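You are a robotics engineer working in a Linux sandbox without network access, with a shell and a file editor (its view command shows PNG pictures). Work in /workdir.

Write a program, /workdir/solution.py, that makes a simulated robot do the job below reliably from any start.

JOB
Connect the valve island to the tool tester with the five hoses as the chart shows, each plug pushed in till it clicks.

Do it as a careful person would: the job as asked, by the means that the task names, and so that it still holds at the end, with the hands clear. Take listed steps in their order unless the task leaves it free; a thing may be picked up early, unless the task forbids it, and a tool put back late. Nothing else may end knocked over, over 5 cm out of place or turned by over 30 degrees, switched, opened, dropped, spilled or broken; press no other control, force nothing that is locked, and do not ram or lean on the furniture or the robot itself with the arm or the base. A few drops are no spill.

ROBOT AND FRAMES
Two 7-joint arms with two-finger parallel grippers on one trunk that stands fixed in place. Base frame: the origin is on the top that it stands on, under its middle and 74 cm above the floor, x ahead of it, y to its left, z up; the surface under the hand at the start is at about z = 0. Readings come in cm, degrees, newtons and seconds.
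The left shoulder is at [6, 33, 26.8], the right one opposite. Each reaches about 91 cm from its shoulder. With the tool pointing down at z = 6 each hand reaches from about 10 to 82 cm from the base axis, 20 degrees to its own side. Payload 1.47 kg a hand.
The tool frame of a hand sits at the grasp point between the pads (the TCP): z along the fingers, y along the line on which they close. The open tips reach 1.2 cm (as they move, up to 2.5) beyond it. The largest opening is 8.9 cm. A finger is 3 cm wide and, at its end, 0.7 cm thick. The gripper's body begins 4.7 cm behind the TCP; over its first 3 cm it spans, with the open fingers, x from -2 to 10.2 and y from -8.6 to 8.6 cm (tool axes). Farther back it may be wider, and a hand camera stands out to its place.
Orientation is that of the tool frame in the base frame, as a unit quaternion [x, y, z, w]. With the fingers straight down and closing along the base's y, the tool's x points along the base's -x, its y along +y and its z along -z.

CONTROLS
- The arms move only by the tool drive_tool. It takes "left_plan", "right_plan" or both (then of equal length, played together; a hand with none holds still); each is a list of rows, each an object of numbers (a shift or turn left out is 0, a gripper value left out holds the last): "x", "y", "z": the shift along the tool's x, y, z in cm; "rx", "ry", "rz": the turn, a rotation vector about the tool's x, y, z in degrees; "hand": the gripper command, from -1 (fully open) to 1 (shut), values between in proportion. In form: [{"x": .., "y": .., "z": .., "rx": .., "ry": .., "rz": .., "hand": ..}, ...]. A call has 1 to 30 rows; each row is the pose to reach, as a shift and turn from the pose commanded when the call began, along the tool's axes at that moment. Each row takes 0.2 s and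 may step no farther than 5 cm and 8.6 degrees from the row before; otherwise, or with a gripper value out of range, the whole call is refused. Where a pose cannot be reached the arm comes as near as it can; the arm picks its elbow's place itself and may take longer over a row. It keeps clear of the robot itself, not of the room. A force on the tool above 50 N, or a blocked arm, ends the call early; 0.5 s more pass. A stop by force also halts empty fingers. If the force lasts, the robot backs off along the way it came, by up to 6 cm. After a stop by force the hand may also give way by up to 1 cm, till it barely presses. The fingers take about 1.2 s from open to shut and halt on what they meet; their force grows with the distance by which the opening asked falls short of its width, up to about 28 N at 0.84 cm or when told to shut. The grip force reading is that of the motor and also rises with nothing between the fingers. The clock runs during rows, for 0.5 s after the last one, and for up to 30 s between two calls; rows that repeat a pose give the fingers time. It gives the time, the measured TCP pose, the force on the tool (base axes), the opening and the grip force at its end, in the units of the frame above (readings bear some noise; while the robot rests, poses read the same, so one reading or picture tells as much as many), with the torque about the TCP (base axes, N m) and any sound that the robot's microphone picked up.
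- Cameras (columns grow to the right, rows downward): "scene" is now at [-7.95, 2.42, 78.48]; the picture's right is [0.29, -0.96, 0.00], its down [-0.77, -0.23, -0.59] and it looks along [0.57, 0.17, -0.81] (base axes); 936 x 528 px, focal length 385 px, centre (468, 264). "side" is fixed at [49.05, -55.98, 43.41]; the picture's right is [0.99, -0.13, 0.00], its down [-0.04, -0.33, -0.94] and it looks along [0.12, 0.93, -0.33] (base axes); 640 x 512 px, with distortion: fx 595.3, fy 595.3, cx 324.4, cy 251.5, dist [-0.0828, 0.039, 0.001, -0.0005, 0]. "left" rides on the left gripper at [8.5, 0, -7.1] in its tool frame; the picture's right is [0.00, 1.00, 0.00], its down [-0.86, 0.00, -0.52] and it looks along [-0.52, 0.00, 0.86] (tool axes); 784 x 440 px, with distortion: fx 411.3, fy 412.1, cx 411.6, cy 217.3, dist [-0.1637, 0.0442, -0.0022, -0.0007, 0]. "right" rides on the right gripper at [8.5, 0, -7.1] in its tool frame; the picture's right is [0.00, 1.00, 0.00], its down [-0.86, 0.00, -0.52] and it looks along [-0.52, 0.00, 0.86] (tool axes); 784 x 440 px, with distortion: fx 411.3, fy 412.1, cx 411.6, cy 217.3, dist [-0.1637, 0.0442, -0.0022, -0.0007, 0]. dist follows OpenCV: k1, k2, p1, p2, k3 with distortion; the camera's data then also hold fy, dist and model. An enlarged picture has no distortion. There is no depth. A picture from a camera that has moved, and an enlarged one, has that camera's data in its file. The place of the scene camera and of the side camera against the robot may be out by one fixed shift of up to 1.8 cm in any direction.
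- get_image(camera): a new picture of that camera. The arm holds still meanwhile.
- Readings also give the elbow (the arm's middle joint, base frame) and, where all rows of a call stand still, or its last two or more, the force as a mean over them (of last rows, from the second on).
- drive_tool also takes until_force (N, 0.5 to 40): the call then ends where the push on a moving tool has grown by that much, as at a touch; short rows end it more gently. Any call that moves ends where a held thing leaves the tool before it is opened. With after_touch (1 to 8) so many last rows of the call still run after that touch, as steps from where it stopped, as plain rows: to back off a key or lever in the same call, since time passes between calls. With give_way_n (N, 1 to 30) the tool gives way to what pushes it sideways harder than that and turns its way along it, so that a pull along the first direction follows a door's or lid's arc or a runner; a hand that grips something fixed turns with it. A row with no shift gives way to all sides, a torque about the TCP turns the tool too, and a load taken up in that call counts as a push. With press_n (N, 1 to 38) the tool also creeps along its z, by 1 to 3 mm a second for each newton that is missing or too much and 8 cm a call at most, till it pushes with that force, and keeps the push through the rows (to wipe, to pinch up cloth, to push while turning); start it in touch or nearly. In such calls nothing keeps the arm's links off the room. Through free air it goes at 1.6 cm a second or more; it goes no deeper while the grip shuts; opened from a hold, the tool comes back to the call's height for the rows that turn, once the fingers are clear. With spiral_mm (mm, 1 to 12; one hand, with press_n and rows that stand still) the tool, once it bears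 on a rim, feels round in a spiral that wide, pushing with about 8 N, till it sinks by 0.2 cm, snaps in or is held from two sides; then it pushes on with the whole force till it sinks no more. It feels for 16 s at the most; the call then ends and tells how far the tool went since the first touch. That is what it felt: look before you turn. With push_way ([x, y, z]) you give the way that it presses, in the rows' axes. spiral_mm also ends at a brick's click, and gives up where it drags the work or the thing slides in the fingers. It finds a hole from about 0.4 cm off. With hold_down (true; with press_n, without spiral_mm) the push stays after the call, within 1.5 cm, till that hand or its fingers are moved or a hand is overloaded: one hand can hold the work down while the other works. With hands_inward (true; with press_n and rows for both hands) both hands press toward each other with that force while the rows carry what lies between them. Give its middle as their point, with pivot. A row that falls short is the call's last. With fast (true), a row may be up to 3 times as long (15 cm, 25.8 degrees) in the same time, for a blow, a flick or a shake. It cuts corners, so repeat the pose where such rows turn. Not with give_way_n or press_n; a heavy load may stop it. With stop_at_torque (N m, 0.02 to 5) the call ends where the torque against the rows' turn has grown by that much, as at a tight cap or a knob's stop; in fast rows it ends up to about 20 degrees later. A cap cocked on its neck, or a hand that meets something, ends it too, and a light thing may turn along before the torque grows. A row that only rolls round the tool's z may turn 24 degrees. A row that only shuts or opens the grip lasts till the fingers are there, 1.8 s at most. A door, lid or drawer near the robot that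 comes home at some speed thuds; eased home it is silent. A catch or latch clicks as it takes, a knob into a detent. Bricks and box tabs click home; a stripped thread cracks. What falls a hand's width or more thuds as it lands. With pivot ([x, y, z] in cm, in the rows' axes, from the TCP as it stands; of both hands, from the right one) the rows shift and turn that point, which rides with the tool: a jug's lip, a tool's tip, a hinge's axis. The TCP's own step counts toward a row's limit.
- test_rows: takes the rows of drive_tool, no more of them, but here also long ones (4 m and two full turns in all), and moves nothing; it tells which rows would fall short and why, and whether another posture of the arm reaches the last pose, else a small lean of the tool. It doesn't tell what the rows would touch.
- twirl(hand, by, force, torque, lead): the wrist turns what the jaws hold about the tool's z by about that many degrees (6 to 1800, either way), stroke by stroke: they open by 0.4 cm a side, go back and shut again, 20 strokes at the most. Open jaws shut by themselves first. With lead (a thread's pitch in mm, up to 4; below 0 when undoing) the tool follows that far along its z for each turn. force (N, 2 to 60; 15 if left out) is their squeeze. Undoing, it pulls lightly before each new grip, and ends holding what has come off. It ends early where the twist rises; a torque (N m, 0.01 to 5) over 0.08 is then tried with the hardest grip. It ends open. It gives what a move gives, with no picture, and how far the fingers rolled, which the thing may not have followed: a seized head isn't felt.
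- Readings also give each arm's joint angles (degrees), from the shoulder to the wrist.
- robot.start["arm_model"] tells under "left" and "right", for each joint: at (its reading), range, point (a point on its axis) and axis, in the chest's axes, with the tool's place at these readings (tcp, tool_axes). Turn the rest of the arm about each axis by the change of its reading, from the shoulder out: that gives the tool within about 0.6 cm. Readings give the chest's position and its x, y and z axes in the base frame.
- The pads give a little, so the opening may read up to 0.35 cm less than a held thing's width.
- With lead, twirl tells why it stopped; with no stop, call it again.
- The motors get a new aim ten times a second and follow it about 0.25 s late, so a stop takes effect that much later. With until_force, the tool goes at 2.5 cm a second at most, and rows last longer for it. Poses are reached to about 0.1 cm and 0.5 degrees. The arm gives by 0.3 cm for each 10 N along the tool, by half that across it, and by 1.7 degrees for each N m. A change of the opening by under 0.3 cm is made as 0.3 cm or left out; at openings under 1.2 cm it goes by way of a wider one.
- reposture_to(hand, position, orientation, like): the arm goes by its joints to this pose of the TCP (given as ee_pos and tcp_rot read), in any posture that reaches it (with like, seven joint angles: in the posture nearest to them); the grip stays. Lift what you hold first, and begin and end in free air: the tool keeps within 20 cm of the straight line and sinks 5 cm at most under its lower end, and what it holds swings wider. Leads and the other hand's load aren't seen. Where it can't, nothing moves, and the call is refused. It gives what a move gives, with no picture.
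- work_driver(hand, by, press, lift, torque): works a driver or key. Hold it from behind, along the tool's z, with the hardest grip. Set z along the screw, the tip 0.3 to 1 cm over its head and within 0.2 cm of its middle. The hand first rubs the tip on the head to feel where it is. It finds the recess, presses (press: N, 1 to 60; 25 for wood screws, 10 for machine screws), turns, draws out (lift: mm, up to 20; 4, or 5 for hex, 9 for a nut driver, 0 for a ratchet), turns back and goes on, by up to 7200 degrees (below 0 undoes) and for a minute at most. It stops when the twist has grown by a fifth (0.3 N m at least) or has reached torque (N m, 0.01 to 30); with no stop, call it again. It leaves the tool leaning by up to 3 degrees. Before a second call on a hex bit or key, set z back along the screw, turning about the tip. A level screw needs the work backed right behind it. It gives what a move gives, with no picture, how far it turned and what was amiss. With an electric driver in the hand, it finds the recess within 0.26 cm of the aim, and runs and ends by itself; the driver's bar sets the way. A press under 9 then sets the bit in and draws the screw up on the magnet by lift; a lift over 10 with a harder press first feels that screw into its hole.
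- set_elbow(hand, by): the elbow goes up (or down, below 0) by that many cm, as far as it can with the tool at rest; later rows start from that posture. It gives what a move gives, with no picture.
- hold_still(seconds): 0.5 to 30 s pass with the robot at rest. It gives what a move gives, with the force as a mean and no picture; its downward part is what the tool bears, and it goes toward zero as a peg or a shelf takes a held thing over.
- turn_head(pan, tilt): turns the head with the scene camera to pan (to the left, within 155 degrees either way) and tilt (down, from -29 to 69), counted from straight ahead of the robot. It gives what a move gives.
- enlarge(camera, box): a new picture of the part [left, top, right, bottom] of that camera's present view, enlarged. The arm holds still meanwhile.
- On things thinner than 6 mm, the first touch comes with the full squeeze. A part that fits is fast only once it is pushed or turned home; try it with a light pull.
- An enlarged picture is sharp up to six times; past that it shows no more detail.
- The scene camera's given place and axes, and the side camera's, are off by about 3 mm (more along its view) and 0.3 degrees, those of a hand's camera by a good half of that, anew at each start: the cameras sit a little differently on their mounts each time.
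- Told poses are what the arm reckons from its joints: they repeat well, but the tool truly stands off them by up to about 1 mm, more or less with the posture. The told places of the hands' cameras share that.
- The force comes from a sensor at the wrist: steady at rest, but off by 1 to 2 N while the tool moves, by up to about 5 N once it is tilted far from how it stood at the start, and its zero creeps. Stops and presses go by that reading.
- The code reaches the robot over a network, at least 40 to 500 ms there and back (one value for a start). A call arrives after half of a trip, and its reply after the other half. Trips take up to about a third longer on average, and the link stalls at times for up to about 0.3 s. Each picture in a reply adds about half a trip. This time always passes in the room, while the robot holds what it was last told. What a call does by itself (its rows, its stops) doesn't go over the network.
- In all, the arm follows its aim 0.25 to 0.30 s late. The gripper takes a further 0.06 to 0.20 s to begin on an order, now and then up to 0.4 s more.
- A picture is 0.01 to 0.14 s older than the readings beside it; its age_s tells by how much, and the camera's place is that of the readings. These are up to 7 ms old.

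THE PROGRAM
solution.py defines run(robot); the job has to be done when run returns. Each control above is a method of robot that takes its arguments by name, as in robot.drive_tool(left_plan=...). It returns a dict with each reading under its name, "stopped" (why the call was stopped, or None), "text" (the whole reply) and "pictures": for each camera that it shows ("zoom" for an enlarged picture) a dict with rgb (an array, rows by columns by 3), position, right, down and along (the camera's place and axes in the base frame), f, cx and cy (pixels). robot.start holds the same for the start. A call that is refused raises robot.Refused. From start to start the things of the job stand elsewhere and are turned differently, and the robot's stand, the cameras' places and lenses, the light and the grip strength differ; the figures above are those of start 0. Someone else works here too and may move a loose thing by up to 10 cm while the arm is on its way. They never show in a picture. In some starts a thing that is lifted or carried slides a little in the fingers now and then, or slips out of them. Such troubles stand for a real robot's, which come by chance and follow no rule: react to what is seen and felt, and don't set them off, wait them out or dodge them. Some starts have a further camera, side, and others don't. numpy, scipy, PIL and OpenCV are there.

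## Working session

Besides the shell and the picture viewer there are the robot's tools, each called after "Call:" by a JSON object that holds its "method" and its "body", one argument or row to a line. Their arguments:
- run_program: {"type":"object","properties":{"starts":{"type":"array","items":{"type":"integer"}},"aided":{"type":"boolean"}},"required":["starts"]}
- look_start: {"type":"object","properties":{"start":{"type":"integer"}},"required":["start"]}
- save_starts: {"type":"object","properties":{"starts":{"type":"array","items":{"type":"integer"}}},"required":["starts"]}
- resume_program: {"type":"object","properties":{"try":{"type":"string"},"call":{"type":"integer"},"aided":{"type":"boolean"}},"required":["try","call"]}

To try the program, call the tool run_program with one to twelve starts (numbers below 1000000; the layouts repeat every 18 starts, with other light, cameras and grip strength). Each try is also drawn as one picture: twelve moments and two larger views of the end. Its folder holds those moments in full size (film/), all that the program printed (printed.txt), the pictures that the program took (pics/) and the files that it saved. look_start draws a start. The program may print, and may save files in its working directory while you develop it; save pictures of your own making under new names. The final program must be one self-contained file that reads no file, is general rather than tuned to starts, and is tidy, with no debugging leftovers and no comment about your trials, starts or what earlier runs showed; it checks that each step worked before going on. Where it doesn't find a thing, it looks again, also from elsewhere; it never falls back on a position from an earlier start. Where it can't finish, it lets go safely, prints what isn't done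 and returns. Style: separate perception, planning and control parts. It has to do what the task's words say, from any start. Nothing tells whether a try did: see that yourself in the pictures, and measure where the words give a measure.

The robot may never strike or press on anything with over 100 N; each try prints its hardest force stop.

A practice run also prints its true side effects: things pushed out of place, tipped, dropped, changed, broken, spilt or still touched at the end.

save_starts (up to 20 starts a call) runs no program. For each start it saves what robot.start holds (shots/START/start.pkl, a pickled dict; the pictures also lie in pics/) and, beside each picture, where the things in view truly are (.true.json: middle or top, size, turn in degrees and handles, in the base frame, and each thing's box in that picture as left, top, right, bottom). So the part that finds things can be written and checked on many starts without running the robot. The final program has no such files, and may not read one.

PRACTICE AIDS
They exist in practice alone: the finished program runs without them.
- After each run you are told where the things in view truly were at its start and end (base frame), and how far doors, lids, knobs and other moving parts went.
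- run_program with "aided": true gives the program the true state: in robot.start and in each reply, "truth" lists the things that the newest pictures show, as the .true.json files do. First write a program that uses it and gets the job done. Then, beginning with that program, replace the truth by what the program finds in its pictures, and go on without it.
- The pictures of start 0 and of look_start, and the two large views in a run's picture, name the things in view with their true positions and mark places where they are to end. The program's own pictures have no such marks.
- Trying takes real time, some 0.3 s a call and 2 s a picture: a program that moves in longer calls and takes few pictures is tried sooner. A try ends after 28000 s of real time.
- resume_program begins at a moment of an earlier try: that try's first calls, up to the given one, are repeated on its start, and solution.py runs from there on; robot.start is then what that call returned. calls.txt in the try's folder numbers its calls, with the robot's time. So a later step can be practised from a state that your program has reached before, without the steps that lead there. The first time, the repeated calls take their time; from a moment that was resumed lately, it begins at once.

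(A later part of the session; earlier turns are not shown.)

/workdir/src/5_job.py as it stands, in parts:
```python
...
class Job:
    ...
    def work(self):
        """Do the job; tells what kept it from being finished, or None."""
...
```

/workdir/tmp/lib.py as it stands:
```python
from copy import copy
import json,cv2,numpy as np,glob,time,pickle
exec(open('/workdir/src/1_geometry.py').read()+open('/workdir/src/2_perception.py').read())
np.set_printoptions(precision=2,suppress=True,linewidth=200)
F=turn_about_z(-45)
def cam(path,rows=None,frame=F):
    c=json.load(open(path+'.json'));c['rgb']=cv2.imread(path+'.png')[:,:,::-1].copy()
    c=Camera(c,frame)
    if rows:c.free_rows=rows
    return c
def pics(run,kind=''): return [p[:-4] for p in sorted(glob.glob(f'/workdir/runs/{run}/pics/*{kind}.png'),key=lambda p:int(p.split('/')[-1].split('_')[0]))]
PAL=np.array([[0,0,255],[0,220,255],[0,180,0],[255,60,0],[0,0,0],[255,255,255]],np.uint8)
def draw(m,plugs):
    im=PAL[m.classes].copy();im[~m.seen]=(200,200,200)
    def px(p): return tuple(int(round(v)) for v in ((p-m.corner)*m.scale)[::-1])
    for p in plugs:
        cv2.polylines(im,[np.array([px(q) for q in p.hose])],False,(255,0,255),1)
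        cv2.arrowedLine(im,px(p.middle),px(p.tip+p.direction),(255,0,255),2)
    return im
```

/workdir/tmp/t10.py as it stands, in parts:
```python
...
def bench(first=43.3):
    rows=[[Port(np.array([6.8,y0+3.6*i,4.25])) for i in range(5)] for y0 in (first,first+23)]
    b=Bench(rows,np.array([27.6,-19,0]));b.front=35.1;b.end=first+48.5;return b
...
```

```bash
cd /workdir; cat src/3_planning.py
```

```text
# ----------------------------------------------------------------------------------------------
# Planning: the arm's posture
# ----------------------------------------------------------------------------------------------

ELBOW_OUT = np.array([80.0, 40.0, -80.0, 110.0, 30.0, 80.0, 0.0])
LEAST_ELBOW_BEND = 45.0
POLE_FOOT = np.array([-3.0, 0.0, 0.0])


def plan_posture(model, pose, head):
    """Joint angles for a pose in the base frame, or None.

    The elbow swings away from the chart, as far as the pole of the robot's head leaves room; for that it must be bent.
    """
    pole, joints = np.linspace(POLE_FOOT, head, 30), ELBOW_OUT
    for swivel in range(64, -25, -8):
        joints = model.solve(pose, swivel, joints)
        if joints is None or joints[3] < LEAST_ELBOW_BEND:
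            return None
        shoulder, elbow, wrist = model.chain(joints)[0][[1, 3, 5]]
        links = np.vstack([np.linspace(shoulder, elbow, 10), np.linspace(elbow, wrist, 10)])
        if joints[0] < 0:
            # The same posture, with the shoulder tipped back instead of turned round.
            joints = wrapped(joints * (1, -1, 1, 1, 1, 1, 1) + (180, 0, 180, 0, 0, 0, 0))
        within = np.all((joints > model.limits[:, 0] + 8) & (joints < model.limits[:, 1] - 10)) and joints[2] < 20
        if within and np.linalg.norm(links[:, None] - pole, axis=-1).min() > 16.0:
            return joints
    return None


# ----------------------------------------------------------------------------------------------
# Planning: grasps
# ----------------------------------------------------------------------------------------------

PLUG_LEAN = 8.0             # keeps the hand's body off the box while a plug goes in
PLUG_OPENINGS = (2.5, 2.05)
HOSE_OPENING = 1.7
NIPPLE_OPENING = 1.3
GRIP_BEHIND_TIP = 3.5
FINGERTIPS = np.array([0.0, 0.0, FINGER_END])


@dataclass
class Grasp:
    plug: Plug
    spot: np.ndarray            # where the fingers shut
    direction: np.ndarray       # of the hose there, toward the plug's tip
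    reach: float                # how far the spot is behind the plug's tip
    opening: float
    heading: float
    lean: float = 0.0
    roll: float = 0.0
    lead_in: float = 0.0        # how far ahead of the spot the fingers come down, to slide in from there
    shift: tuple = (0.0, 0.0)   # where it takes the thing, if that is only to be laid down again
    turn: float = 0.0
    lane: float = 0.0           # the x of the lane that the hose is to wait in
    hoisted: bool = False       # whether the whole hose is lifted off the table on its way there

    @property
    def on_plug(self):
        return self.reach < 5.0

    @property
    def width(self):
        return NIPPLE_WIDTH if self.reach < 0 else BODY_WIDTH if self.on_plug else HOSE_WIDTH

    @property
    def pose(self):
        """The tool's pose astride the thing, with the fingers' lowest edge on the table."""
        axes = tool_axes(self.heading, self.lean, self.roll)
        height = np.abs(axes[2, :2]) @ (FINGER_HALF_WIDTH, self.opening / 2 + FINGER_THICKNESS)
        pose = Pose.placing(FINGERTIPS, [*self.spot, self.width / 2], axes)
        return pose.backed((self.width / 2 - height) / axes[2, 2])

    @property
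    def entry(self):
        return replace(self, spot=self.spot + self.lead_in * self.direction)

    @property
    def goal(self):
        return replace(self, spot=self.spot + self.shift, heading=self.heading + self.turn, roll=0.0)


def hand_points(opening):
    """Points on the hand's outline, in its tool frame."""
    gap = opening / 2
    sections = [(2.5, 1.6, gap + 0.7), (1.2, 1.6, gap + 1.5), (-0.7, 1.6, gap + 1.6), (-2.5, 1.6, gap + 2.0),
                (-3.5, 1.2, gap + 3.4), (-4.6, 1.2, gap + 5.3), (-5.6, 1.2, gap + 5.2), (-5.0, 2.8, 5.2),
                (-8.0, 3.1, 5.3), (-12.0, 3.5, 5.2), (-8.3, 5.8, 1.9)]
    points = [(a * x, b * y, z) for z, x, y in sections for a in (-1, 0, 1) for b in (-1, 0, 1)]
    return np.array(points + [(x, y, -6.5) for x in (7.0, 9.0, 10.6) for y in (-2.2, 2.2)])


def crowding(table, grasp, margin):
    """The share of the fingers' room that is taken up; the fingers thicken upward, so plugs need more."""
    def strips(inner, outer, length):
        across = np.linspace(inner, outer, 8)
        return placed(patch_points((-length, length, 18), np.r_[-across, across]), grasp.spot, grasp.direction)

    gap, back = grasp.opening / 2, grasp.opening / 2 + FINGER_THICKNESS
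    length = FINGER_HALF_WIDTH + 0.2 + (0.0 if grasp.on_plug else margin)
    taken = [table.read(table.things, strips(max(gap - 0.1, grasp.width / 2 + 0.35), back + 0.35, length)),
             table.read(table.bulky, strips(back, back + 0.7 + 0.04 * abs(grasp.roll), length))]
    if not grasp.on_plug:
        # The nipple of a plug nearby may lie hidden under the hose.
        taken.append(table.others(grasp.plug.colour, strips(0.0, gap, length + NIPPLE_LENGTH)))
    return max((part > 0.5).mean() for part in taken)


def grasp_fits(bench, table, grasp, caution=1.0):
    """Whether the fingers have room there, and the hand stays over the table and off the boxes."""
    outline = hand_points(grasp.opening)
    return (all(bench.inside_table(stop.spot) > 0.3 and bench.clearance(stop.pose.apply(outline)) > 0.2 + 0.2 * caution
                for stop in (grasp.entry, grasp.goal))
            and crowding(table, grasp.entry, 0.5 * caution) < 0.03 - 0.015 * caution)


def plug_grasps(plug):
    """Grasps from which a plug can be pushed into a port."""
    return [Grasp(plug, plug.tip - GRIP_BEHIND_TIP * plug.direction, plug.direction, GRIP_BEHIND_TIP, opening,
                  heading_of(-plug.direction), PLUG_LEAN) for opening in PLUG_OPENINGS]


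def inserting_axes(port):
    """The tool's axes at a port. Far along the bench the wrist rolls back, to keep the upper arm off the chart."""
    return tool_axes(0.0, PLUG_LEAN, np.interp(port.place[1], (72.0, 80.0), (0.0, 17.0)))


def nipple_grasps(plug):
    """Grasps on a plug's nipple; sliding in from beyond its tip, the fingers push a close neighbour back."""
    reach = NIPPLE_LENGTH - FINGER_HALF_WIDTH - 0.1
    return [Grasp(plug, plug.tip - reach * plug.direction, plug.direction, reach, NIPPLE_OPENING,
                  heading_of(-plug.direction), lead_in=lead_in) for lead_in in (2.0, 3.2)]


def hose_grasps(plug, best_reach, farthest):
    """Grasps along a plug's hose, the more handy ones first."""
    grasps = []
    for index in range(4, len(plug.hose) - 4, 2):
        reach = np.linalg.norm(plug.tip - plug.hose[0]) + index * TableMap.TRACE_STEP
        direction = plug.hose[index - 4] - plug.hose[index + 4]
        direction /= np.linalg.norm(direction)
        spot = plug.hose[index - 2:index + 3].mean(axis=0)
        grasps += [Grasp(plug, spot, direction, reach, HOSE_OPENING, heading)
                   for heading in (heading_of(direction), heading_of(-direction))
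                   if reach <= farthest and abs(heading) < 135]
    return sorted(grasps, key=lambda grasp: abs(grasp.reach - best_reach) + abs(grasp.heading - 90) / 40)


def grasps_near(table, grasp):
    """Grasps that are nearly the same as one that was planned from an older look."""
    def moved(spot, direction, **changes):
        turn = wrapped(heading_of(direction) - heading_of(grasp.direction))
        return replace(grasp, spot=spot, direction=direction, heading=grasp.heading + turn, **changes)

    colour, found = grasp.plug.colour, []
    if grasp.on_plug:
        found = [moved(plug.tip - grasp.reach * plug.direction, plug.direction, plug=plug, opening=opening)
                 for plug in table.plugs(colour) for opening in (grasp.opening, min(PLUG_OPENINGS))]
    for offset in () if grasp.on_plug else (0.0, 1.2, -1.2, 2.4, -2.4):
        hose = table.hose_at(colour, grasp.spot - offset * grasp.direction)
        if hose is not None and grasp.reach + offset > 6.5:
            found.append(moved(hose[0], hose[1] * np.sign(hose[1] @ grasp.direction), reach=grasp.reach + offset))
    return [new for new in found
            if np.linalg.norm(new.spot - grasp.spot) < 3.0 and abs(new.heading - grasp.heading) < 25]


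def wall_grasps(bench, plugs, lane):
    """Grasps on a hose that lies along the boxes, with the wrist rolled away from them."""
    ranked = []
    for plug in plugs:
        on_plug = [Grasp(plug, plug.middle, plug.direction, NIPPLE_LENGTH + BODY_LENGTH / 2, 2.3, heading)
                   for heading in (heading_of(plug.direction), heading_of(-plug.direction))]
        for grasp in on_plug + hose_grasps(plug, 0.0, 26.0):
            shift = (bench.face + 13 - grasp.spot[0], -3.0)
            for roll in (0, 8, 16, 22, 28) if grasp.on_plug else (0, 6, 11):
                # Far along the bench the stretched arm comes near the chart.
                cost = roll / grasp.width + 0.1 * grasp.spot[1] + (50 if grasp.spot[1] > bench.last - 4 else 0)
                ranked.append((cost, replace(grasp, roll=roll * np.sign(grasp.heading), shift=shift, lane=lane)))
    return [grasp for _, grasp in sorted(ranked, key=lambda entry: entry[0]) if grasp.spot[0] < bench.face + 9]


# ----------------------------------------------------------------------------------------------
# Planning: where the hoses wait
# ----------------------------------------------------------------------------------------------

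WHOLE_LENGTH = HOSE_LENGTH + BODY_LENGTH + NIPPLE_LENGTH
DRAG_HEIGHT = 5.0
LANDING_DRAG = 12.0
LONGEST_STUB = 15.0         # so much of a hose may stick out of the fingers without hanging down


def nearest_y(x):
    """How near the hand may come along the bench before the robot's own body cramps the arm."""
    return np.interp(x, (11.0, 14.0, 17.4, 20.0), (24.0, 19.0, 6.0, 3.0))


def is_innermost(bench, lane):
    """Whether a lane runs along the foot of the boxes; its hose waits there till the others are done."""
    return lane < bench.face + 5


def lane_end(bench, lane):
    """The x at which the hand ends a pull: the lanes draw together, away from the robot's pole."""
    return lane + (0.5 if is_innermost(bench, lane) else 0.21 * (lane_range(bench)[1] - lane))


def outline(plugs):
    """Points along all that is in view of some plugs and their hoses."""
    return np.vstack([np.empty((0, 2))] + [np.vstack([plug.tip, plug.middle, plug.hose]) for plug in plugs])


def lane_range(bench):
    """The least and the greatest x for a hose that waits beside the boxes."""
    return bench.face + 3.5, min(bench.front - 7.5, bench.face + 24)


def lies_on_top(table, plugs):
    """Whether a hose lies on or against others, but under none; dragged, its far plug would catch on them."""
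    beside = outline(plugs)[:, None] + [(offset, 0.0) for offset in (-1.0, -0.6, 0.6, 1.0)]
    return (bool(plugs) and (table.others(plugs[0].colour, beside) > 0.5).sum() > 5
            and all(plug.covered < 0.3 for plug in plugs))


def plan_lanes(bench, plugs):
    """The x of a lane for each colour, in the order in which the hoses lie beside the boxes."""
    def place(colour):
        points = outline(plugs[colour])
        if not len(points):
            return np.mean(lane_range(bench))
        return points[points[:, 1] < max(bench.first + 2, points[:, 1].min() + 5), 0].mean()

    lanes = np.linspace(*lane_range(bench), len(plugs)) if len(plugs) > 1 else [bench.face + 9]
    return dict(zip(sorted(plugs, key=place), lanes))


def far_end(plugs):
    """Of a loose hose's plugs, the one that lies farther from the robot and points away from it, or None."""
    return max((plug for plug in plugs if plug.is_far_end), key=lambda plug: plug.middle[1], default=None)


def is_in_the_way(bench, plugs):
    """Whether a loose hose lies where the finished loops are to lie, or may do so unseen."""
    unseen = HOSE_LENGTH - 3 if far_end(plugs) is None else 0.0
    return any(plug.middle[1] + unseen > bench.first - 0.6 for plug in plugs)


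def is_tucked_away(bench, plugs):
    """Whether a hose lies at the foot of the boxes, where the loops arch over it, with its near end well out."""
    x, y = outline(plugs).T
    return len(y) > 0 and y.min() < bench.first - 18 and np.all(x[y > bench.first - 12] < bench.face + 8.5)


def hangs_over_edge(bench, plugs):
    """Whether a loose hose has only one end on the table."""
    return len(plugs) == 1 and plugs[0].hose[-1, 0] > bench.front - 1.0


def loops_begin(bench, ports, x):
    """The y from which the hoses that bow away from these ports take up the table at that x."""
    return min((port.place[1] for port in ports), default=np.inf) + max(x - bench.face - 7, 0.0) ** 2 / 8


def is_among_loops(bench, ports, grasp):
    """Whether a grasp would reach in under the hoses of these ports, and lift them."""
    x, y = grasp.entry.spot + 2.0 * grasp.direction
    lifts_freely = not any(grasp.shift) and grasp.plug.covered < 0.3
    return not lifts_freely and y > loops_begin(bench, ports, x)


def staging_cost(colour, lane, waiting, bench):
    """How much drawing this hose into its lane would stir the other waiting hoses."""
    others = outline(plug for other, plugs in waiting.items() if other != colour for plug in plugs)
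    in_lane = (np.abs(others[:, 0] - lane) < 2.0) & (others[:, 1] < bench.first + 2)
    return 4 * max(plug.covered for plug in waiting[colour]) + min(0.1 * in_lane.sum(), 2.0)


def trailing_length(grasp):
    return grasp.reach if grasp.plug.is_far_end and not grasp.hoisted else WHOLE_LENGTH - grasp.reach


def pull_end(bench, grasp):
    """Where the fingers end a pull that leaves the hose's far tip just beside the boxes, as far as they can."""
    x, far_tip = lane_end(bench, grasp.lane), bench.first - 1.0
    if x > bench.post[0] - 8:
        far_tip = max(far_tip, bench.post[1] + 7.5 + WHOLE_LENGTH)
    return np.array([x, max(min(far_tip - trailing_length(grasp), grasp.spot[1]), nearest_y(x))])


def gains_ground(bench, grasp):
    """Whether a grasp would bring its hose nearer the robot, or lift it over into another line."""
    dx, dy = pull_end(bench, grasp) - grasp.spot
    return dy < -2.0 or (grasp.hoisted and abs(dx) > 2.5)


def handy_reach(bench, lane):
    """How far behind its near tip a hose is best held on its way into a lane."""
    reach = WHOLE_LENGTH + nearest_y(lane_end(bench, lane)) + 2.0 - bench.first
    return 12.0 if reach > 24 else max(reach, 11.0)


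def drawing_grasps(bench, plug, lane):
    """Grasps from which a hose is dragged along the table."""
    reach = handy_reach(bench, lane)
    if plug.is_far_end:
        grasps = hose_grasps(plug, np.clip(plug.middle[1] - 18, 26.0, WHOLE_LENGTH - reach), 42.0)[:30]
    else:
        grasps = hose_grasps(plug, reach, 28.0)
    return [replace(grasp, lane=lane) for grasp in grasps]


def hoisting_grasps(bench, plug, lane, ports):
    """Grasps from which a hose is lifted off the table; it comes down clear of the loops at these ports."""
    lane = max(lane, bench.face + 13) if ports else lane
    return [replace(grasp, lane=lane, hoisted=True)
            for grasp in hose_grasps(plug, handy_reach(bench, lane), LONGEST_STUB)]


def staging_grasps(bench, table, plugs, lane, ports):
    """Grasps near a hose's near end, from which it is drawn along, or else lifted off other hoses."""
    near = min(plugs, key=lambda plug: plug.middle[1])
    drawing = drawing_grasps(bench, near, lane)
    lifting = [] if near.is_far_end else hoisting_grasps(bench, near, lane, ports)
    grasps = lifting + drawing if lies_on_top(table, plugs) else drawing + lifting
    return [grasp for grasp in grasps if gains_ground(bench, grasp)]


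def lane_pose(bench, grasp, y, height=DRAG_HEIGHT):
    """The pose that holds a hose in line with its lane, at that y."""
    trail, (end_x, end_y) = trailing_length(grasp), pull_end(bench, grasp)
    side = np.sign(-direction_of(grasp.heading) @ grasp.direction if grasp.hoisted else grasp.heading)
    axes = tool_axes(90.0 * side + heading_of((trail, end_x - grasp.lane)))
    return Pose.placing(FINGERTIPS, (np.interp(y, (end_y, end_y + trail), (end_x, grasp.lane)), y, height), axes)


def drawing_path(bench, grasp):
    """The fingers' way that drags a hose into its lane."""
    end_y = pull_end(bench, grasp)[1]
    y = max(grasp.spot[1] - max(5.0, 0.6 * abs(grasp.lane - grasp.spot[0])), end_y)
    path = [lane_pose(bench, grasp, stop) for stop in (y, np.clip(bench.first - 12, end_y, y), end_y)]
    if y > bench.first - 6:
        path[0].position[0] = max(path[0].position[0], bench.face + 7.5)
    return path


def hoisting_path(bench, grasp, ports):
    """The fingers' way that lifts a hose till it hangs free, and lays it into its lane from its far tip on.

    That tip would skid aside if it were pushed, so it is dragged, as far as the loops at these ports leave room.
    """
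    trail, (end_x, end_y) = trailing_length(grasp), pull_end(bench, grasp)
    landing = max(end_y, nearest_y(end_x - 3.7))
    room = min(loops_begin(bench, ports, grasp.lane) - 3, bench.first + 18) - (landing + trail)
    drag, path = np.clip(room, 0.0, LANDING_DRAG), []
    for angle in (80.0, 55.0, 30.0):
        back, height = (trail - 2.0) * direction_of(angle)
        path.append(lane_pose(bench, grasp, landing + trail - back + drag * angle / 80.0, height))
    half_turned = tool_axes((grasp.heading + heading_of(path[0].axes[:, 0])) / 2)
    return [Pose(np.r_[grasp.spot, path[0].position[2]], half_turned), *path,
            lane_pose(bench, grasp, landing), lane_pose(bench, grasp, end_y)]


def urgency(bench, plug):
    """A far end that is in the way goes first, then those on top; the outer ones leave room for their tails."""
    return plug.is_far_end, is_in_the_way(bench, [plug]), plug.covered < 0.3, plug.middle[0]


def carry_path(bench, start, goal):
    """The way from a lifted plug to above a port; a trailing hose is kept off the table's edge."""
    above = Pose(np.array([goal.position[0] + 3, goal.position[1], start.position[2]]), goal.axes)
    heading, path = heading_of(start.axes[:, 0]), []
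    if abs(heading + 90) < 45:
        first, last = start.position[1] + 12, above.position[1] - 7
        for y in np.linspace(first, last, max(int((last - first) / 20) + 2, 0)):
            x = np.clip(start.position[0] - 4, bench.face + 8.5, bench.front - 16)
            path.append(Pose(np.array([x, y, start.position[2]]), tool_axes(-85.0, PLUG_LEAN)))
    return path + [above]


# ----------------------------------------------------------------------------------------------
# Planning: making room at a plug
# ----------------------------------------------------------------------------------------------

TAIL_BENDS = (92.0, 99.0, 86.0, 106.0, 113.0, 120.0)


def has_room(bench, table, plug):
    """Whether a plug, if it lay there, would be well on the table and have plenty of room for the fingers."""
    grasp = replace(plug_grasps(plug)[0], opening=5.0)
    room = placed(patch_points((-4, 4, 17), np.linspace(-3.2, 3.2, 15)), plug.middle, plug.direction)
    return (bench.inside_table(plug.middle) > 4.5 and table.sees(room).all()
            and table.others(plug.colour, room).max() < 0.5
            and bench.clearance(grasp.pose.apply(hand_points(grasp.opening))) > 0.5)


def clear_spot_shift(bench, table, plug, least, farthest_back=0.0):
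    """The handiest shift, of that length at least, that brings a plug to where it has room, or None."""
    shifts = np.array([(dx, dy) for dx in np.arange(-14, 14.1) for dy in np.arange(-farthest_back, 14.1)])
    for shift in sorted(shifts, key=lambda shift: np.hypot(1.5 * shift[0], shift[1]) - min(shift[1], 0)):
        if np.linalg.norm(shift) > least and has_room(bench, table, replace(plug, middle=plug.middle + shift)):
            return shift
    return None


def can_bulge(bench, plug):
    """Whether a plug's hose may be pushed back along itself: it bulges then, which it mustn't near the edge."""
    return bench.inside_table(plug.hose).min() > 9


def freeing_grasps(bench, table, plug, least):
    """Grasps at or near a loose hose's plug that bring it to a clear spot."""
    for grasps, farthest_back in ((nipple_grasps(plug), 0.0),
                                  (hose_grasps(plug, 8.0, 22.0), 8.0 * can_bulge(bench, plug))):
        shift = clear_spot_shift(bench, table, plug, least, farthest_back)
        for grasp in () if shift is None else grasps:
            if shift[0] <= 0 or bench.inside_table(grasp.spot + shift) > 5.0:
                yield replace(grasp, shift=shift)


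def parting_grasps(bench, plug):
    """Grasps anywhere on a loose hose that draw it back from the loops, and outward off its neighbour."""
    back = np.clip(plug.tip[1] - (bench.first - 13), 0.0, 6.0) * can_bulge(bench, plug)
    for grasp in hose_grasps(plug, 16.0, 38.0):
        x = min(grasp.spot[0] + 5.0, lane_range(bench)[1] - 2.0)
        shift = np.array([x, max(grasp.spot[1] - back, nearest_y(x))]) - grasp.spot
        if shift[1] <= 0 and np.linalg.norm(shift) > 3.0:
            yield replace(grasp, shift=shift)


def tail_course(port, bend, reach):
    """Place and direction of a hose, so far from its free tip, that curves from a port toward the robot."""
    lengths = np.arange(0.0, WHOLE_LENGTH - NIPPLE_LENGTH - reach, 0.1)
    part = np.clip((lengths - 3.2) / (HOSE_LENGTH - 3.8), 0, 1)
    directions = direction_of(-bend * part * (2 - part)).T
    return port.place[:2] + 0.097 * directions.sum(axis=0), directions[-1]


def tail_grasps(bench, table, seated, free_ends, port):
    """Grasps that lay a hose which is plugged in at one end along the table, with its free plug in the clear."""
    spots = [(bend, Plug(seated.colour, *tail_course(port, bend, NIPPLE_LENGTH + BODY_LENGTH / 2)))
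             for bend in TAIL_BENDS]
    bends = [bend for bend, spot in spots if has_room(bench, table, spot)
             and all(np.linalg.norm(spot.middle - plug.middle) > 1.5 for plug in free_ends)]
    if free_ends:
        grasps = [(grasp, grasp.reach, grasp.direction)
                  for grasp in hose_grasps(free_ends[0], 9.0, 30.0) + nipple_grasps(free_ends[0])]
    else:
        bends = bends or TAIL_BENDS
        grasps = [(grasp, WHOLE_LENGTH - grasp.reach, -grasp.direction) for grasp in hose_grasps(seated, 42.0, 42.0)
                  if grasp.reach > 18 and bench.inside_table(grasp.spot) > 2.0 and abs(grasp.heading) < 100]
    for grasp, reach, outward in grasps if bends else ():
        place, direction = tail_course(port, bends[0], reach)
        turn = wrapped(heading_of(direction) - heading_of(outward))
        if abs(grasp.heading + turn) < 135:
            yield replace(grasp, shift=place - grasp.spot, turn=turn)


def clearing_grasps(bench, plug, loose):
    """Grasps that move the loose hoses which crowd a plug toward the boxes."""
    for other in loose:
        distances = np.linalg.norm(outline([other]) - plug.middle, axis=1)
        if other.colour != plug.colour and distances.min() < 4.5:
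            for grasp in hose_grasps(other, max(distances.argmin() * TableMap.TRACE_STEP + 4, 8.0), 30.0):
                goal = max(min(grasp.spot[0], plug.middle[0]) - 6.0, bench.face + 4.0)
                if grasp.spot[0] - goal > 2.0:
                    yield replace(grasp, shift=(goal - grasp.spot[0], 0.0))
```

Call:
{"method": "resume_program", "body": {
  "try": "036_start689541",
  "call": 57
}}

```text
start 689541: the program ran to its end; ended at 214 s after 98 calls; force stops 0; side effects: none; picture: runs/048_start689541/film.png
truly, at the start (base frame, cm): blue hose middle [58.4, 29.3, 0.4]; blue hose plug middle [42.3, 13.0, 0.7], turned 136.0 degrees; blue hose plug middle [74.6, 45.4, 0.7], turned 135.0 degrees; green hose middle [50.2, 34.3, 0.4]; green hose plug middle [32.7, 19.9, 0.7], turned -60.0 degrees; green hose plug middle [63.6, 52.4, 0.7], turned -28.0 degrees; red hose middle [55.3, 19.3, 0.5]; red hose plug middle [36.8, 5.9, 0.7], turned 129.0 degrees; red hose plug middle [74.4, 31.7, 0.7], turned 122.0 degrees; yellow hose middle [47.8, 28.2, 0.4]; yellow hose plug middle [29.9, 14.0, 0.7], turned -51.0 degrees; yellow hose plug middle [65.8, 42.4, 0.7], turned -55.0 degrees; black hose middle [56.5, 18.0, 0.4]; black hose plug middle [42.6, -0.2, 0.7], turned -42.0 degrees; black hose plug middle [69.6, 36.8, 0.7], turned 145.0 degrees; air line chart middle [37.3, 54.9, 16.8], turned 45.0 degrees
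truly, at the end (base frame, cm): blue hose middle [27.6, -3.5, 0.4]; blue hose plug middle [10.4, -18.5, 0.7], turned 128.0 degrees; blue hose plug middle [43.7, 12.6, 0.7], turned -42.0 degrees; green hose middle [50.0, 34.6, 0.4]; green hose plug middle [32.8, 19.7, 0.7], turned -57.0 degrees; green hose plug middle [63.7, 52.5, 0.7], turned -29.0 degrees; red hose middle [30.8, -6.9, 0.5]; red hose plug middle [13.5, -21.8, 0.7], turned -45.0 degrees; red hose plug middle [49.4, 6.3, 0.8], turned 12.0 degrees; yellow hose middle [28.3, 6.4, 0.5]; yellow hose plug middle [14.0, -11.4, 0.8], turned -175.0 degrees; yellow hose plug middle [42.6, 24.1, 0.8], turned -1.0 degrees; black hose middle [56.0, 17.9, 0.4]; black hose plug middle [42.8, -0.8, 0.7], turned -5.0 degrees; black hose plug middle [69.3, 36.5, 0.7], turned -41.0 degrees
```

```bash
cd /workdir; cat runs/048_start689541/log.txt | cut -c1-220 | head -80; cat runs/048_start689541/printed.txt | head; cat tmp/sv.py; ls runs/048_start689541/pics | head -50
```

```text
1 80.5 travel<survey<handle_next p [22.73 55.35 41.49] h-0 F [-0.07  0.64  0.1 ] w 2.44 q [79, 41, -109, 85, 50, 102, -65]
2 get_image look<survey<handle_next<advance
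   plugs blue [([20.53, 39.18], -90, 104, 0.0), ([20.53, 84.57], 90, 103, 0.0)]
   plugs green [([7.81, 81.64], 107, 103, 0.0), ([8.93, 37.23], -106, 103, 0.0)]
   plugs red []
   plugs yellow [([11.13, 31.0], -97, 103, 0.0), ([16.37, 76.1], 84, 104, 0.0)]
   plugs black [([30.23, 29.92], -84, 105, 0.0), ([22.95, 74.67], 99, 104, 0.0)]
3 83.0 travel<survey<handle_next p [24.67 39.36 37.5 ] h0 F [-0.14  0.28  0.3 ] w 2.44 q [122, 38, -120, 106, 39, 87, -45]
4 get_image look<survey<handle_next<advance
   plugs blue [([20.55, 39.2], -90, 104, 0.0), ([20.55, 84.67], 90, 103, 0.0)]
   plugs green []
   plugs red [([23.38, 6.53], -169, 26, 0.0)]
   plugs yellow [([16.4, 76.1], 84, 103, 0.0), ([11.22, 31.05], -97, 103, 0.0)]
   plugs black [([30.23, 29.95], -84, 105, 0.0), ([22.98, 74.6], 99, 103, 0.0)]
## take red [33.53  8.79] r13.1 h14  HOIST
5 86.2 travel<look_again<g p [33.57  8.82 12.55] h15 F [-0.35  0.78  0.4 ] w 2.44 q [103, 31, -45, 102, 25, 57, 17]
6 get_image look<look_again<g<take
   again [-0.19 -0.03] dh -11.0
7 87.6 follow<take<g p [33.33  8.73  9.97] h4 F [-0.28  0.14  0.6 ] w 1.72 q [100, 31, -41, 105, 26, 52, 6]
8 88.9 follow<touch_down<take p [33.32  8.74  4.09] h3 F [-0.92  0.64 -0.2 ] w 1.72 q [97, 37, -36, 106, 29, 46, 3]
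9 91.2 nudge<touch_down<take p [33.4   8.79  2.57] h3 F [-0.49  1.06  1.1 ] w 1.72 q  stopped in row 9 (left hand): the force on the tool changed by as much as was asked; the commanded pose now lies on the row's line, as
10 92.2 nudge<touch_down<take p [33.38  8.76  2.7 ] h3 F [0.07 0.35 0.3 ] w 1.72 q 
11 93.7 nudge<close_on<take p [33.4   8.76  2.73] h3 F [0.11 0.3  0.23] w 0.52 q 
12 94.7 follow<draw_aside<rescue p [33.25  8.8   7.43] h3 F [-0.42  0.28 -0.3 ] w 0.52 q [99, 34, -39, 105, 27, 50, 5]
13 95.8 travel<glide<draw_aside p [33.26  8.74 13.5 ] h12 F [-0.49 -0.07 -1.1 ] w 0.52 q [104, 29, -46, 102, 24, 58, 15]
14 96.9 travel<glide<draw_aside p [33.25  8.8  19.57] h21 F [-0.49  0.49 -0.7 ] w 0.52 q [106, 25, -49, 98, 21, 65, 26]
15 98.1 travel<glide<draw_aside p [33.35  8.81 25.73] h30 F [-0.    0.57 -0.5 ] w 0.52 q [116, 31, -67, 90, 29, 78, 30]
16 99.3 travel<glide<draw_aside p [33.35  8.76 31.76] h38 F [-0.14  0.42 -0.5 ] w 0.52 q [112, 29, -66, 80, 26, 86, 41]
17 100.6 travel<glide<draw_aside p [33.4  8.8 37.9] h47 F [-0.07  0.35 -0.6 ] w 0.52 q [107, 32, -69, 66, 30, 99, 49]
18 101.8 travel<glide<draw_aside p [31.73 15.28 37.86] h55 F [-0.28  0.28 -0.2 ] w 0.52 q [116, 33, -86, 77, 33, 98, 46]
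19 102.9 travel<glide<draw_aside p [30.07 21.83 37.89] h62 F [ 0.21  0.21 -0.2 ] w 0.52 q [119, 33, -96, 84, 33, 98, 44]
20 103.9 travel<glide<draw_aside p [28.51 28.45 37.92] h69 F [-0.28  0.85 -0.2 ] w 0.52 q [116, 39, -105, 89, 38, 100, 39]
21 105.0 travel<glide<draw_aside p [26.79 34.98 37.88] h77 F [-0.85 -0.    0.3 ] w 0.52 q [111, 39, -108, 91, 38, 100, 38]
22 106.0 travel<glide<draw_aside p [25.18 41.51 37.9 ] h84 F [-0.78  0.78 -0.4 ] w 0.52 q [100, 44, -110, 90, 42, 103, 33]
23 107.1 travel<glide<draw_aside p [23.54 48.1  37.85] h91 F [0.07 0.07 0.4 ] w 0.52 q [90, 44, -108, 88, 42, 103, 33]
24 108.3 travel<glide<draw_aside p [23.63 42.02 35.94] h91 F [-0.49  0.07 -0.2 ] w 0.52 q [102, 48, -113, 97, 43, 102, 37]
25 109.5 travel<glide<draw_aside p [23.65 35.97 33.87] h91 F [-0.35  0.49 -0.1 ] w 0.52 q [122, 39, -114, 105, 35, 92, 50]
26 110.6 travel<glide<draw_aside p [23.83 30.   31.94] h91 F [-0.35  0.07  0.  ] w 0.52 q [132, 40, -114, 109, 36, 89, 57]
27 111.7 travel<glide<draw_aside p [23.94 25.2  28.12] h91 F [-0.57  0.14  0.  ] w 0.52 q [142, 36, -112, 115, 34, 81, 66]
28 112.7 travel<glide<draw_aside p [24.06 20.51 24.26] h91 F [ 0.07  0.21 -0.3 ] w 0.52 q [146, 36, -107, 119, 36, 76, 71]
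29 113.8 travel<glide<draw_aside p [24.17 15.7  20.43] h91 F [-0.14  0.85  0.1 ] w 0.52 q [149, 30, -99, 122, 32, 66, 81]
30 115.0 travel<glide<draw_aside p [24.16 11.91 16.09] h91 F [-0.07 -0.07 -0.3 ] w 0.52 q [144, 22, -84, 124, 26, 56, 91]
31 116.3 travel<glide<draw_aside p [24.3   8.05 11.79] h91 F [-0.    0.28  0.  ] w 0.52 q [126, 18, -60, 123, 21, 48, 99]
32 117.9 travel<glide<draw_aside p [24.42  4.33  7.49] h91 F [-0.07  0.78 -0.3 ] w 0.52 q [95, 18, -23, 122, 11, 40, 111]
33 118.8 travel<glide<draw_aside p [24.43  4.35  7.49] h91 F [-0.21  0.92 -0.5 ] w 0.52 q [96, 18, -23, 122, 11, 40, 111]
34 121.3 nudge<lay_down<draw_aside p [24.37  4.37  3.07] h91 F [-0.49  0.07  0.4 ] w 0.52 q 
35 122.4 nudge<grip<lay_down p [24.37  4.37  2.97] h91 F [-0.02  0.33  0.14] w 1.72 q 
36 123.5 nudge<lay_down<draw_aside p [24.35  4.38  4.19] h91 F [-0.71  0.85 -0.6 ] w 1.72 q 
37 124.8 nudge<grip<lay_down p [24.4   4.37  4.23] h91 F [-0.49  0.69 -0.21] w 4.24 q 
38 126.3 follow<rise<survey p [24.46  4.39 13.99] h91 F [-0.28  0.28  0.3 ] w 2.44 q [96, 11, -23, 119, 5, 50, 115]
39 130.6 travel<survey<handle_next p [22.71 55.32 41.54] h0 F [-0.07  0.07  0.5 ] w 2.44 q [79, 41, -109, 85, 50, 102, -65]
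40 get_image look<survey<handle_next<advance
   plugs blue [([20.55, 39.21], -90, 103, 0.0), ([20.53, 84.57], 90, 103, 0.0)]
   plugs green [([7.78, 81.69], 107, 103, 0.0), ([8.95, 37.2], -106, 104, 0.0)]
   plugs red [([30.2, 39.0], 77, 71, 0.0)]
   plugs yellow [([11.15, 30.98], -97, 104, 0.0), ([16.37, 76.1], 84, 103, 0.0)]
   plugs black [([22.98, 74.45], 99, 103, 1.6), ([30.6, 29.73], -81, 104, 1.2)]
## take blue [20.15 49.59] r13.0 h100  
41 134.1 travel<look_again<g p [20.15 49.65 12.45] h100 F [-0.21  0.49  0.3 ] w 2.44 q [94, 58, -93, 124, 61, 74, 27]
42 get_image look<look_again<g<take
   again [ 0.26 -0.14] dh 0.2
43 135.9 follow<take<g p [20.41 49.4  10.11] h100 F [-0.35 -0.07 -0.1 ] w 1.72 q [93, 58, -89, 125, 63, 72, 27]
44 137.2 follow<touch_down<take p [20.41 49.38  3.97] h100 F [-0.07  0.64  0.1 ] w 1.72 q [90, 61, -80, 126, 71, 67, 25]
45 139.5 nudge<touch_down<take p [20.45 49.38  2.54] h100 F [-0.28  0.28  0.7 ] w 1.72 q  stopped in row 8 (left hand): the force on the tool changed by as much as was asked; the commanded pose now lies on the row's line
46 140.3 nudge<touch_down<take p [20.47 49.39  2.64] h100 F [-0.28  0.14  0.4 ] w 1.72 q 
47 141.6 nudge<close_on<take p [20.47 49.39  2.63] h100 F [-0.32  0.12  0.17] w 0.57 q 
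48 142.7 follow<draw_aside<stage_one p [20.36 49.45  7.48] h100 F [-0.    0.14 -0.7 ] w 0.57 q [92, 58, -85, 126, 65, 69, 26]
49 144.0 travel<glide<draw_aside p [19.11 44.46  7.45] h93 F [-0.14  0.14 -1.  ] w 0.57 q [102, 38, -82, 135, 51, 52, 32]
50 145.2 travel<glide<draw_aside p [19.4  37.87  7.42] h93 F [ 0.14  0.42 -0.2 ] w 0.57 q [115, 30, -84, 140, 44, 46, 44]
51 146.3 travel<glide<draw_aside p [19.63 31.32  7.5 ] h93 F [ 0.21  0.64 -0.2 ] w 0.57 q [128, 32, -87, 141, 46, 47, 53]
52 147.4 travel<glide<draw_aside p [19.97 24.55  7.52] h93 F [0.21 0.64 0.  ] w 0.57 q [137, 31, -86, 141, 45, 46, 63]
53 148.6 travel<glide<draw_aside p [20.29 17.8   7.51] h93 F [ 0.21  0.35 -0.1 ] w 0.57 q [140, 23, -80, 139, 35, 42, 80]
54 149.8 travel<glide<draw_aside p [20.6  11.14  7.52] h93 F [ 0.14  0.28 -0.3 ] w 0.57 q [133, 18, -66, 135, 26, 40, 96]
55 151.4 travel<glide<draw_aside p [20.91  4.36  7.54] h93 F [-0.28  0.14 -0.5 ] w 0.57 q [105, 14, -30, 129, 11, 38, 114]
56 153.9 nudge<lay_down<draw_aside p [20.97  4.44  2.89] h93 F [-0.07  0.35 -0.1 ] w 0.57 q 
57 155.2 nudge<grip<lay_down p [20.94  4.43  2.93] h93 F [ 0.01  0.19 -0.11] w 1.64 q 
58 156.2 nudge<lay_down<draw_aside p [20.94  4.41  4.19] h93 F [ 0.07  0.21 -0.1 ] w 1.64 q 
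59 157.7 nudge<grip<lay_down p [20.94  4.41  4.18] h93 F [ 0.19  0.29 -0.16] w 4.16 q 
60 159.2 follow<rise<survey p [20.92  4.36 14.  ] h93 F [-0.07  0.21  0.1 ] w 2.37 q [105, 5, -30, 126, 4, 48, 119]
61 163.7 travel<survey<handle_next p [22.71 55.39 41.56] h0 F [-0.    0.28  0.  ] w 2.37 q [79, 41, -109, 85, 50, 102, -65]
# sheet of survey pictures of runs: sv.py cols width run[:from:to] ...
import sys
exec(open('/workdir/tmp/lib.py').read())
sys.path.insert(0,'/workdir/tmp');from sheet import sheet
fs=[]
for a in sys.argv[3:]:
    r,*k=a.split(':')
    f=[p+'.png' for p in pics(r,'left') if json.load(open(p+'.json'))['position'][2]>47 and int(p.split('/')[-1].split('_')[0])>20]
    print(r,len(f));fs+=f[slice(*map(int,k))] if k else f
sheet([cv2.imread(f)[:330] for f in fs],'/workdir/tmp/s.jpg',int(sys.argv[1]),int(sys.argv[2]),labels=[f.split('/')[3][9:]+':'+f.split('/')[-1].split('_')[0] for f in fs])
076_left.json
076_left.png
078_left.json
078_left.png
081_left.json
081_left.png
122_left.json
122_left.png
124_left.json
124_left.png
148_left.json
148_left.png
150_left.json
150_left.png
188_left.json
188_left.png
```

View /workdir/runs/048_start689541/film.png

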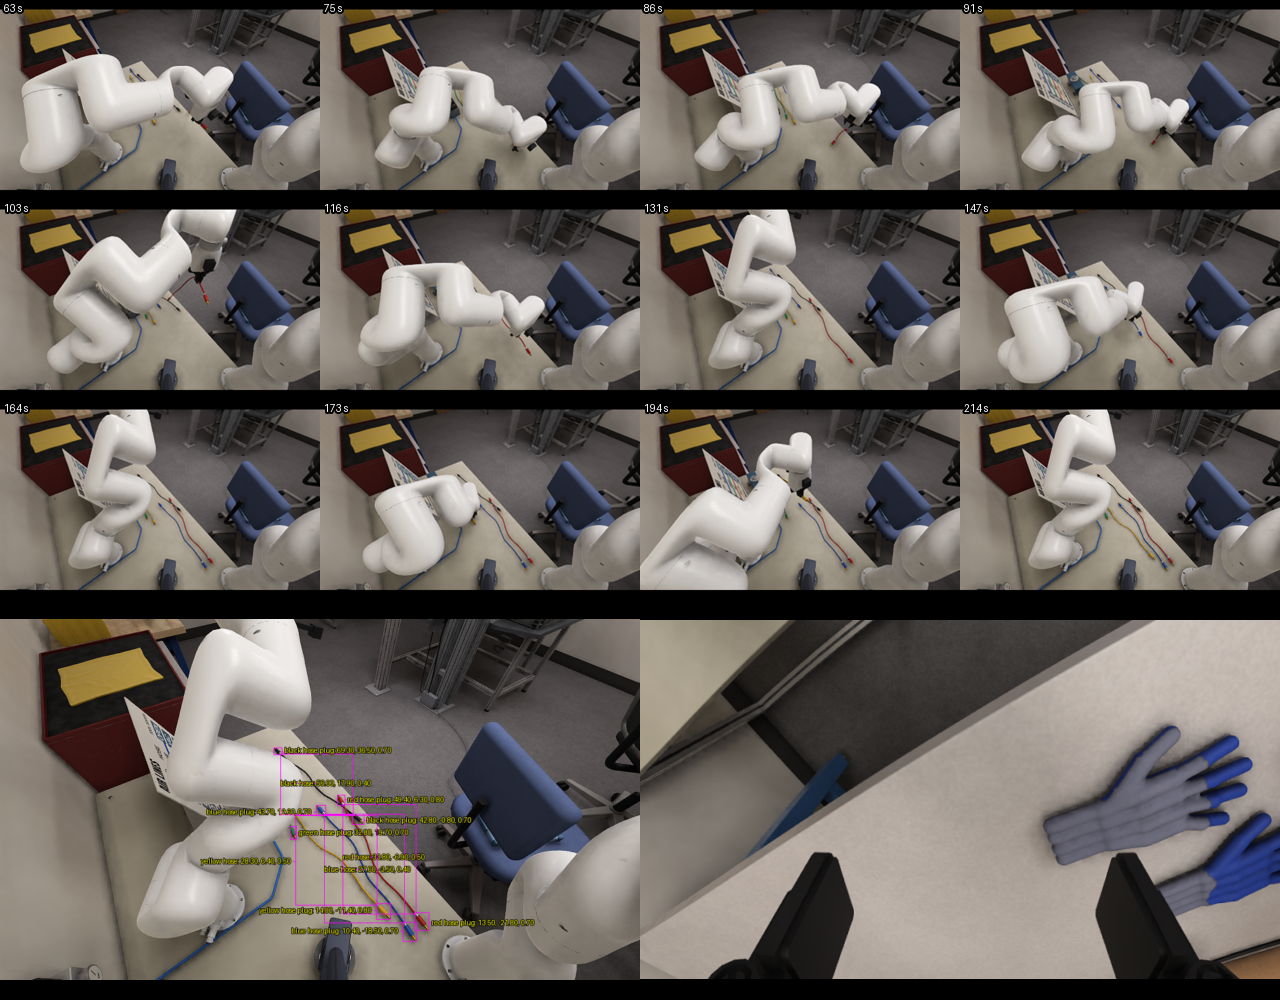

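```bash
cd /workdir; sed -n 836,850p runs/036_start265143/calls.txt | cut -c1-160; cat > tmp/e3.py <<'E'
def experiment(job,robot):
    job.arm.mount_error=np.zeros(3)
    job.lanes={c:15.8 for c in range(5)}
    P=job.bench.ports
    job.connected=set(P)-{P[3]}
    job.seated=set(job.connected)
    print(job.work())
E
python3 tmp/mkx.py 3 tmp/e3.py; cat src/4_control.py
```

```text
836 1096.5 s reposture_to
837 1096.6 s get_image
838 1097.7 s drive_tool
839 1098.9 s drive_tool
840 1101.4 s reposture_to
841 1101.5 s get_image
842 1104.5 s reposture_to
843 1104.6 s get_image
844 1106.2 s drive_tool
845 1107.4 s drive_tool
846 1109.8 s drive_tool
847 1110.6 s drive_tool
848 1112.0 s drive_tool
849 1113.0 s drive_tool
850 1114.2 s drive_tool
# ----------------------------------------------------------------------------------------------
# Control: the arm
# ----------------------------------------------------------------------------------------------

CRAMPED_Y = 25.0            # nearer than this, the robot's own body may be in the arm's way


class Setback(Exception):
    """A step didn't work out; the job goes on from a new look."""


class Arm:
    """One arm with its hand and its camera, commanded in the bench frame."""

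    def __init__(self, robot, side, frame):
        self.robot, self.side, self.frame = robot, side, frame
        self.reply = robot.start
        self.model = ArmModel(robot.start["arm_model"][side], np.array(robot.start["chest position"]))
        self.head = np.array(robot.start["pictures"]["scene"]["position"], float)
        self.picture, self.picture_pose = robot.start["pictures"][side], self.pose
        self.mount_error = np.zeros(3)
        self.heard_pop = False      # the sound of a plug that leaves its port

    def note(self, reply):
        self.reply = reply
        self.heard_pop |= self.heard("pop")

    def reading(self, name):
        return np.array(self.reply[f"{self.side}_{name}"], float)

    @property
    def pose(self):
        axes = Rotation.from_quat(self.reading("tcp_rot")).as_matrix()
        return Pose(self.reading("ee_pos") @ self.frame, self.frame.T @ axes)

    @property
    def force(self):
        steady = f"{self.side}_mean force" in self.reply
        return self.reading("mean force" if steady else "wrist_force") @ self.frame

    @property
    def width(self):
        return float(self.reading("width"))

    @property
    def holds_something(self):
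        return 0.2 < self.width < 1.62

    def heard(self, *sounds):
        """Whether one of these sounds came during the last move."""
        return any(line.startswith("heard") and sound in line
                   for line in self.reply["text"].splitlines() for sound in sounds)

    def in_base(self, pose):
        return Pose(self.frame @ pose.position, self.frame @ pose.axes)

    def posture(self, pose):
        return plan_posture(self.model, self.in_base(pose), self.head)

    def drive(self, steps, opening=None, **options):
        """One call of rows, each a shift and a turn in the bench frame; tells why it stopped."""
        axes = self.pose.axes
        rows = [dict(zip(("x", "y", "z", "rx", "ry", "rz"), map(float, np.r_[shift @ axes, turn @ axes])))
                for shift, turn in steps]
        if opening is not None:
            rows[0]["hand"] = float(np.clip(1 - 2 * opening / FULL_OPENING, -1, 1))
        self.note(self.robot.drive_tool(**{f"{self.side}_plan": rows}, **options))
        return self.reply["stopped"]

    def nudge(self, shift, step=1.0, **options):
        """Shift the tool from its commanded pose, which also holds under a load."""
        count = max(1, int(np.ceil(np.linalg.norm(shift) / step)))
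        return self.drive([(np.asarray(shift, float) * (i + 1) / count, np.zeros(3)) for i in range(count)], **options)

    def grip(self, opening):
        self.nudge(np.zeros(3), opening=opening)

    def follow(self, *poses, step=3.0, opening=None):
        """Take the unloaded tool through some poses in straight lines."""
        path = waypoints(self.pose, poses, step, 7.5)
        for first in range(0, len(path), 30):
            start = self.pose
            stopped = self.drive([(pose.position - start.position,
                                   Rotation.from_matrix(pose.axes @ start.axes.T).as_rotvec(degrees=True))
                                  for pose in path[first:first + 30]], opening)
            if stopped:
                raise Setback(f"a move was stopped: {stopped}")
        if np.linalg.norm(self.pose.position - path[-1].position) > 1.0:
            raise Setback("a move fell short")

    def reposture(self, pose, joints):
        """Go by the joints to a pose of the base frame."""
        self.note(self.robot.reposture_to(hand=self.side, position=pose.position.tolist(), like=joints.tolist(),
                                          orientation=Rotation.from_matrix(pose.axes).as_quat().tolist()))

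    def travel(self, pose):
        """Go through free air to a pose, with the elbow away from the chart if the joints can take it there."""
        joints = self.posture(pose)
        if joints is None:
            raise Setback("a pose is out of reach")
        sweep = np.linspace(self.reading("joint angles"), joints, 9)
        heights = [self.model.chain(angles)[2].position[2] for angles in sweep]
        if min(heights) < min(heights[0], heights[-1], 10.0) - 2.0:
            return self.follow(pose)
        try:
            self.reposture(self.in_base(pose), joints)
        except self.robot.Refused:
            self.follow(pose)
        if self.reply["stopped"]:
            raise Setback(f"a move was stopped: {self.reply['stopped']}")

    def glide(self, *poses):
        """Go low over the table in short planned moves; near the robot the arm's own choice of posture jams it."""
        for pose in waypoints(self.pose, poses, 7.0, 25.0):
            self.travel(pose)

    def rise(self, height, opening=None):
        """Lift the tool to that height, if it is lower: straight up, or away from the robot if that is in the way."""
        pose = self.pose
        if pose.position[2] < height - 0.5 or opening is not None:
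            goal = pose.shifted(UP * max(height - pose.position[2], 0))
            try:
                self.follow(goal, opening=opening)
            except Setback:
                self.follow(goal.shifted([2.0, max(CRAMPED_Y - pose.position[1], 0), 0.0]))

    def look(self, past_fingers=False):
        """A picture from the hand camera; its free view ends where the fingers begin, unless told."""
        self.picture = self.robot.get_image(camera=self.side)["pictures"][self.side]
        self.picture_pose = self.pose
        camera = Camera(self.picture, self.frame, self.pose.axes @ self.mount_error)
        if not past_fingers:
            finger_end = FINGER_END - 1.3 * (self.width / FULL_OPENING) ** 3
            camera.free_rows = camera.project(self.pose.apply([FINGER_HALF_WIDTH + 0.2, 0, finger_end + 0.1]))[1]
        return camera

    def zoom(self, points):
        """An enlarged picture of some points."""
        in_tool = (np.asarray(points) - self.pose.position) @ self.pose.axes
        camera = Camera(self.picture, self.frame)
        pixels, size = camera.project(self.picture_pose.apply(in_tool)), np.array(camera.rgb.shape[1::-1])
        half = np.clip((np.ptp(pixels, axis=0) / size).max(), 1 / 6, 0.95) * size / 2
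        middle = np.clip((pixels.min(axis=0) + pixels.max(axis=0)) / 2, half, size - half)
        box = [int(value) for value in np.r_[middle - half, middle + half]]
        picture = self.robot.enlarge(camera=self.side, box=box)["pictures"]["zoom"]
        return Camera(picture, self.frame, self.pose.axes @ self.mount_error)


# ----------------------------------------------------------------------------------------------
# Control: taking, laying down and pushing in
# ----------------------------------------------------------------------------------------------

ARM_GIVE = 0.03             # cm for each newton along the fingers
PUSH_LIMIT = 33.0
HOVER = 10.0
HELD_WIDTHS = {BODY_WIDTH: (1.2, 1.62), NIPPLE_WIDTH: (0.45, 0.9), HOSE_WIDTH: (0.35, 0.635)}


def touch_down(arm, pose):
    """Bring the fingers down on the table at a pose, and ease off; tells the TCP's height at the touch."""
    arm.follow(pose.backed(1.6), step=2.5)
    free = arm.force[2]
    arm.nudge(2.1 * pose.axes[:, 2], step=0.25, until_force=4.0)
    height = arm.pose.position[2]
    arm.nudge(UP * (0.12 + ARM_GIVE * max(arm.force[2] - free, 0)))
    if height > pose.position[2] + 0.25:
        raise Setback("the fingers came down on something")
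    return height


def close_on(arm, grasp):
    """Slide the fingers in and shut them; a rolled hand follows its lower finger down."""
    if grasp.lead_in:
        arm.nudge(np.r_[-grasp.lead_in * grasp.direction, 0.15], step=0.4)
    sink = abs(np.sin(np.radians(grasp.roll))) * ((grasp.opening - grasp.width) / 2 + 0.2)
    arm.nudge(-sink * UP, opening=0.0)
    check_hold(arm, grasp)


def check_hold(arm, grasp):
    least, most = HELD_WIDTHS[grasp.width]
    if not least < arm.width < most:
        raise Setback(f"the fingers read {arm.width:.2f} cm")


def lay_down(arm, height, opening):
    """Lower the tool toward that height, or till it touches, and let go; a springy hose needs a wide opening."""
    if arm.pose.position[2] > height:
        arm.nudge(UP * (height - arm.pose.position[2]), until_force=5.0)
    arm.grip(opening)
    arm.nudge(1.2 * UP)
    arm.grip(4.2)


def push_home(arm, tip, hole, entered=False):
    """Push the held plug at a hole, yielding sideways. Tells whether it clicked, and how far it sank."""
    free, clicked, touch = arm.force, False, None
    step = np.array([-0.6, 0.0, 0.0])
    for _ in range(26):
        arm.nudge(step, step=0.25)
        load = arm.force - free
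        depth = hole[0] - arm.pose.apply(tip)[0]
        if touch is None and load[0] > 2.5:
            touch = depth
        sunk = 0.0 if touch is None else depth - touch
        clicked = arm.heard("snap", "click")
        on_face = not entered and load[0] > 12.0 and sunk < 0.25 and depth < 0.8
        if clicked or on_face or load[0] > PUSH_LIMIT or depth > 2.6 or arm.reply["stopped"]:
            break
        advance = 0.15 if np.linalg.norm(load[1:]) > 4.0 else 0.3
        step = np.array([-advance, 0.015 * load[1], 0.015 * load[2] - (0.15 * advance if load[0] > 2.5 else 0)])
    unload(arm, free)
    return clicked and holds_fast(arm, free), sunk


def unload(arm, free):
    """Give way till the tool bears no more than it did in free air."""
    for _ in range(4):
        load = arm.force - free
        if np.linalg.norm(load) < 2.5:
            break
        arm.nudge(load * (0.052, 0.02, 0.02) + UP * 0.008 * load[0], step=0.5)


def holds_fast(arm, free):
    """Try a seated plug with a light pull."""
    seat = arm.pose.position[0]
    pull = np.array([0.33 + 0.065 * np.clip(arm.force[0] - free[0], -2.0, 4.0), 0.0, 0.0])
    arm.nudge(pull)
    fast = free[0] - arm.force[0] > 2.0 and arm.pose.position[0] - seat < 0.25
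    arm.nudge([-0.3, 0, 0])
    return fast
```

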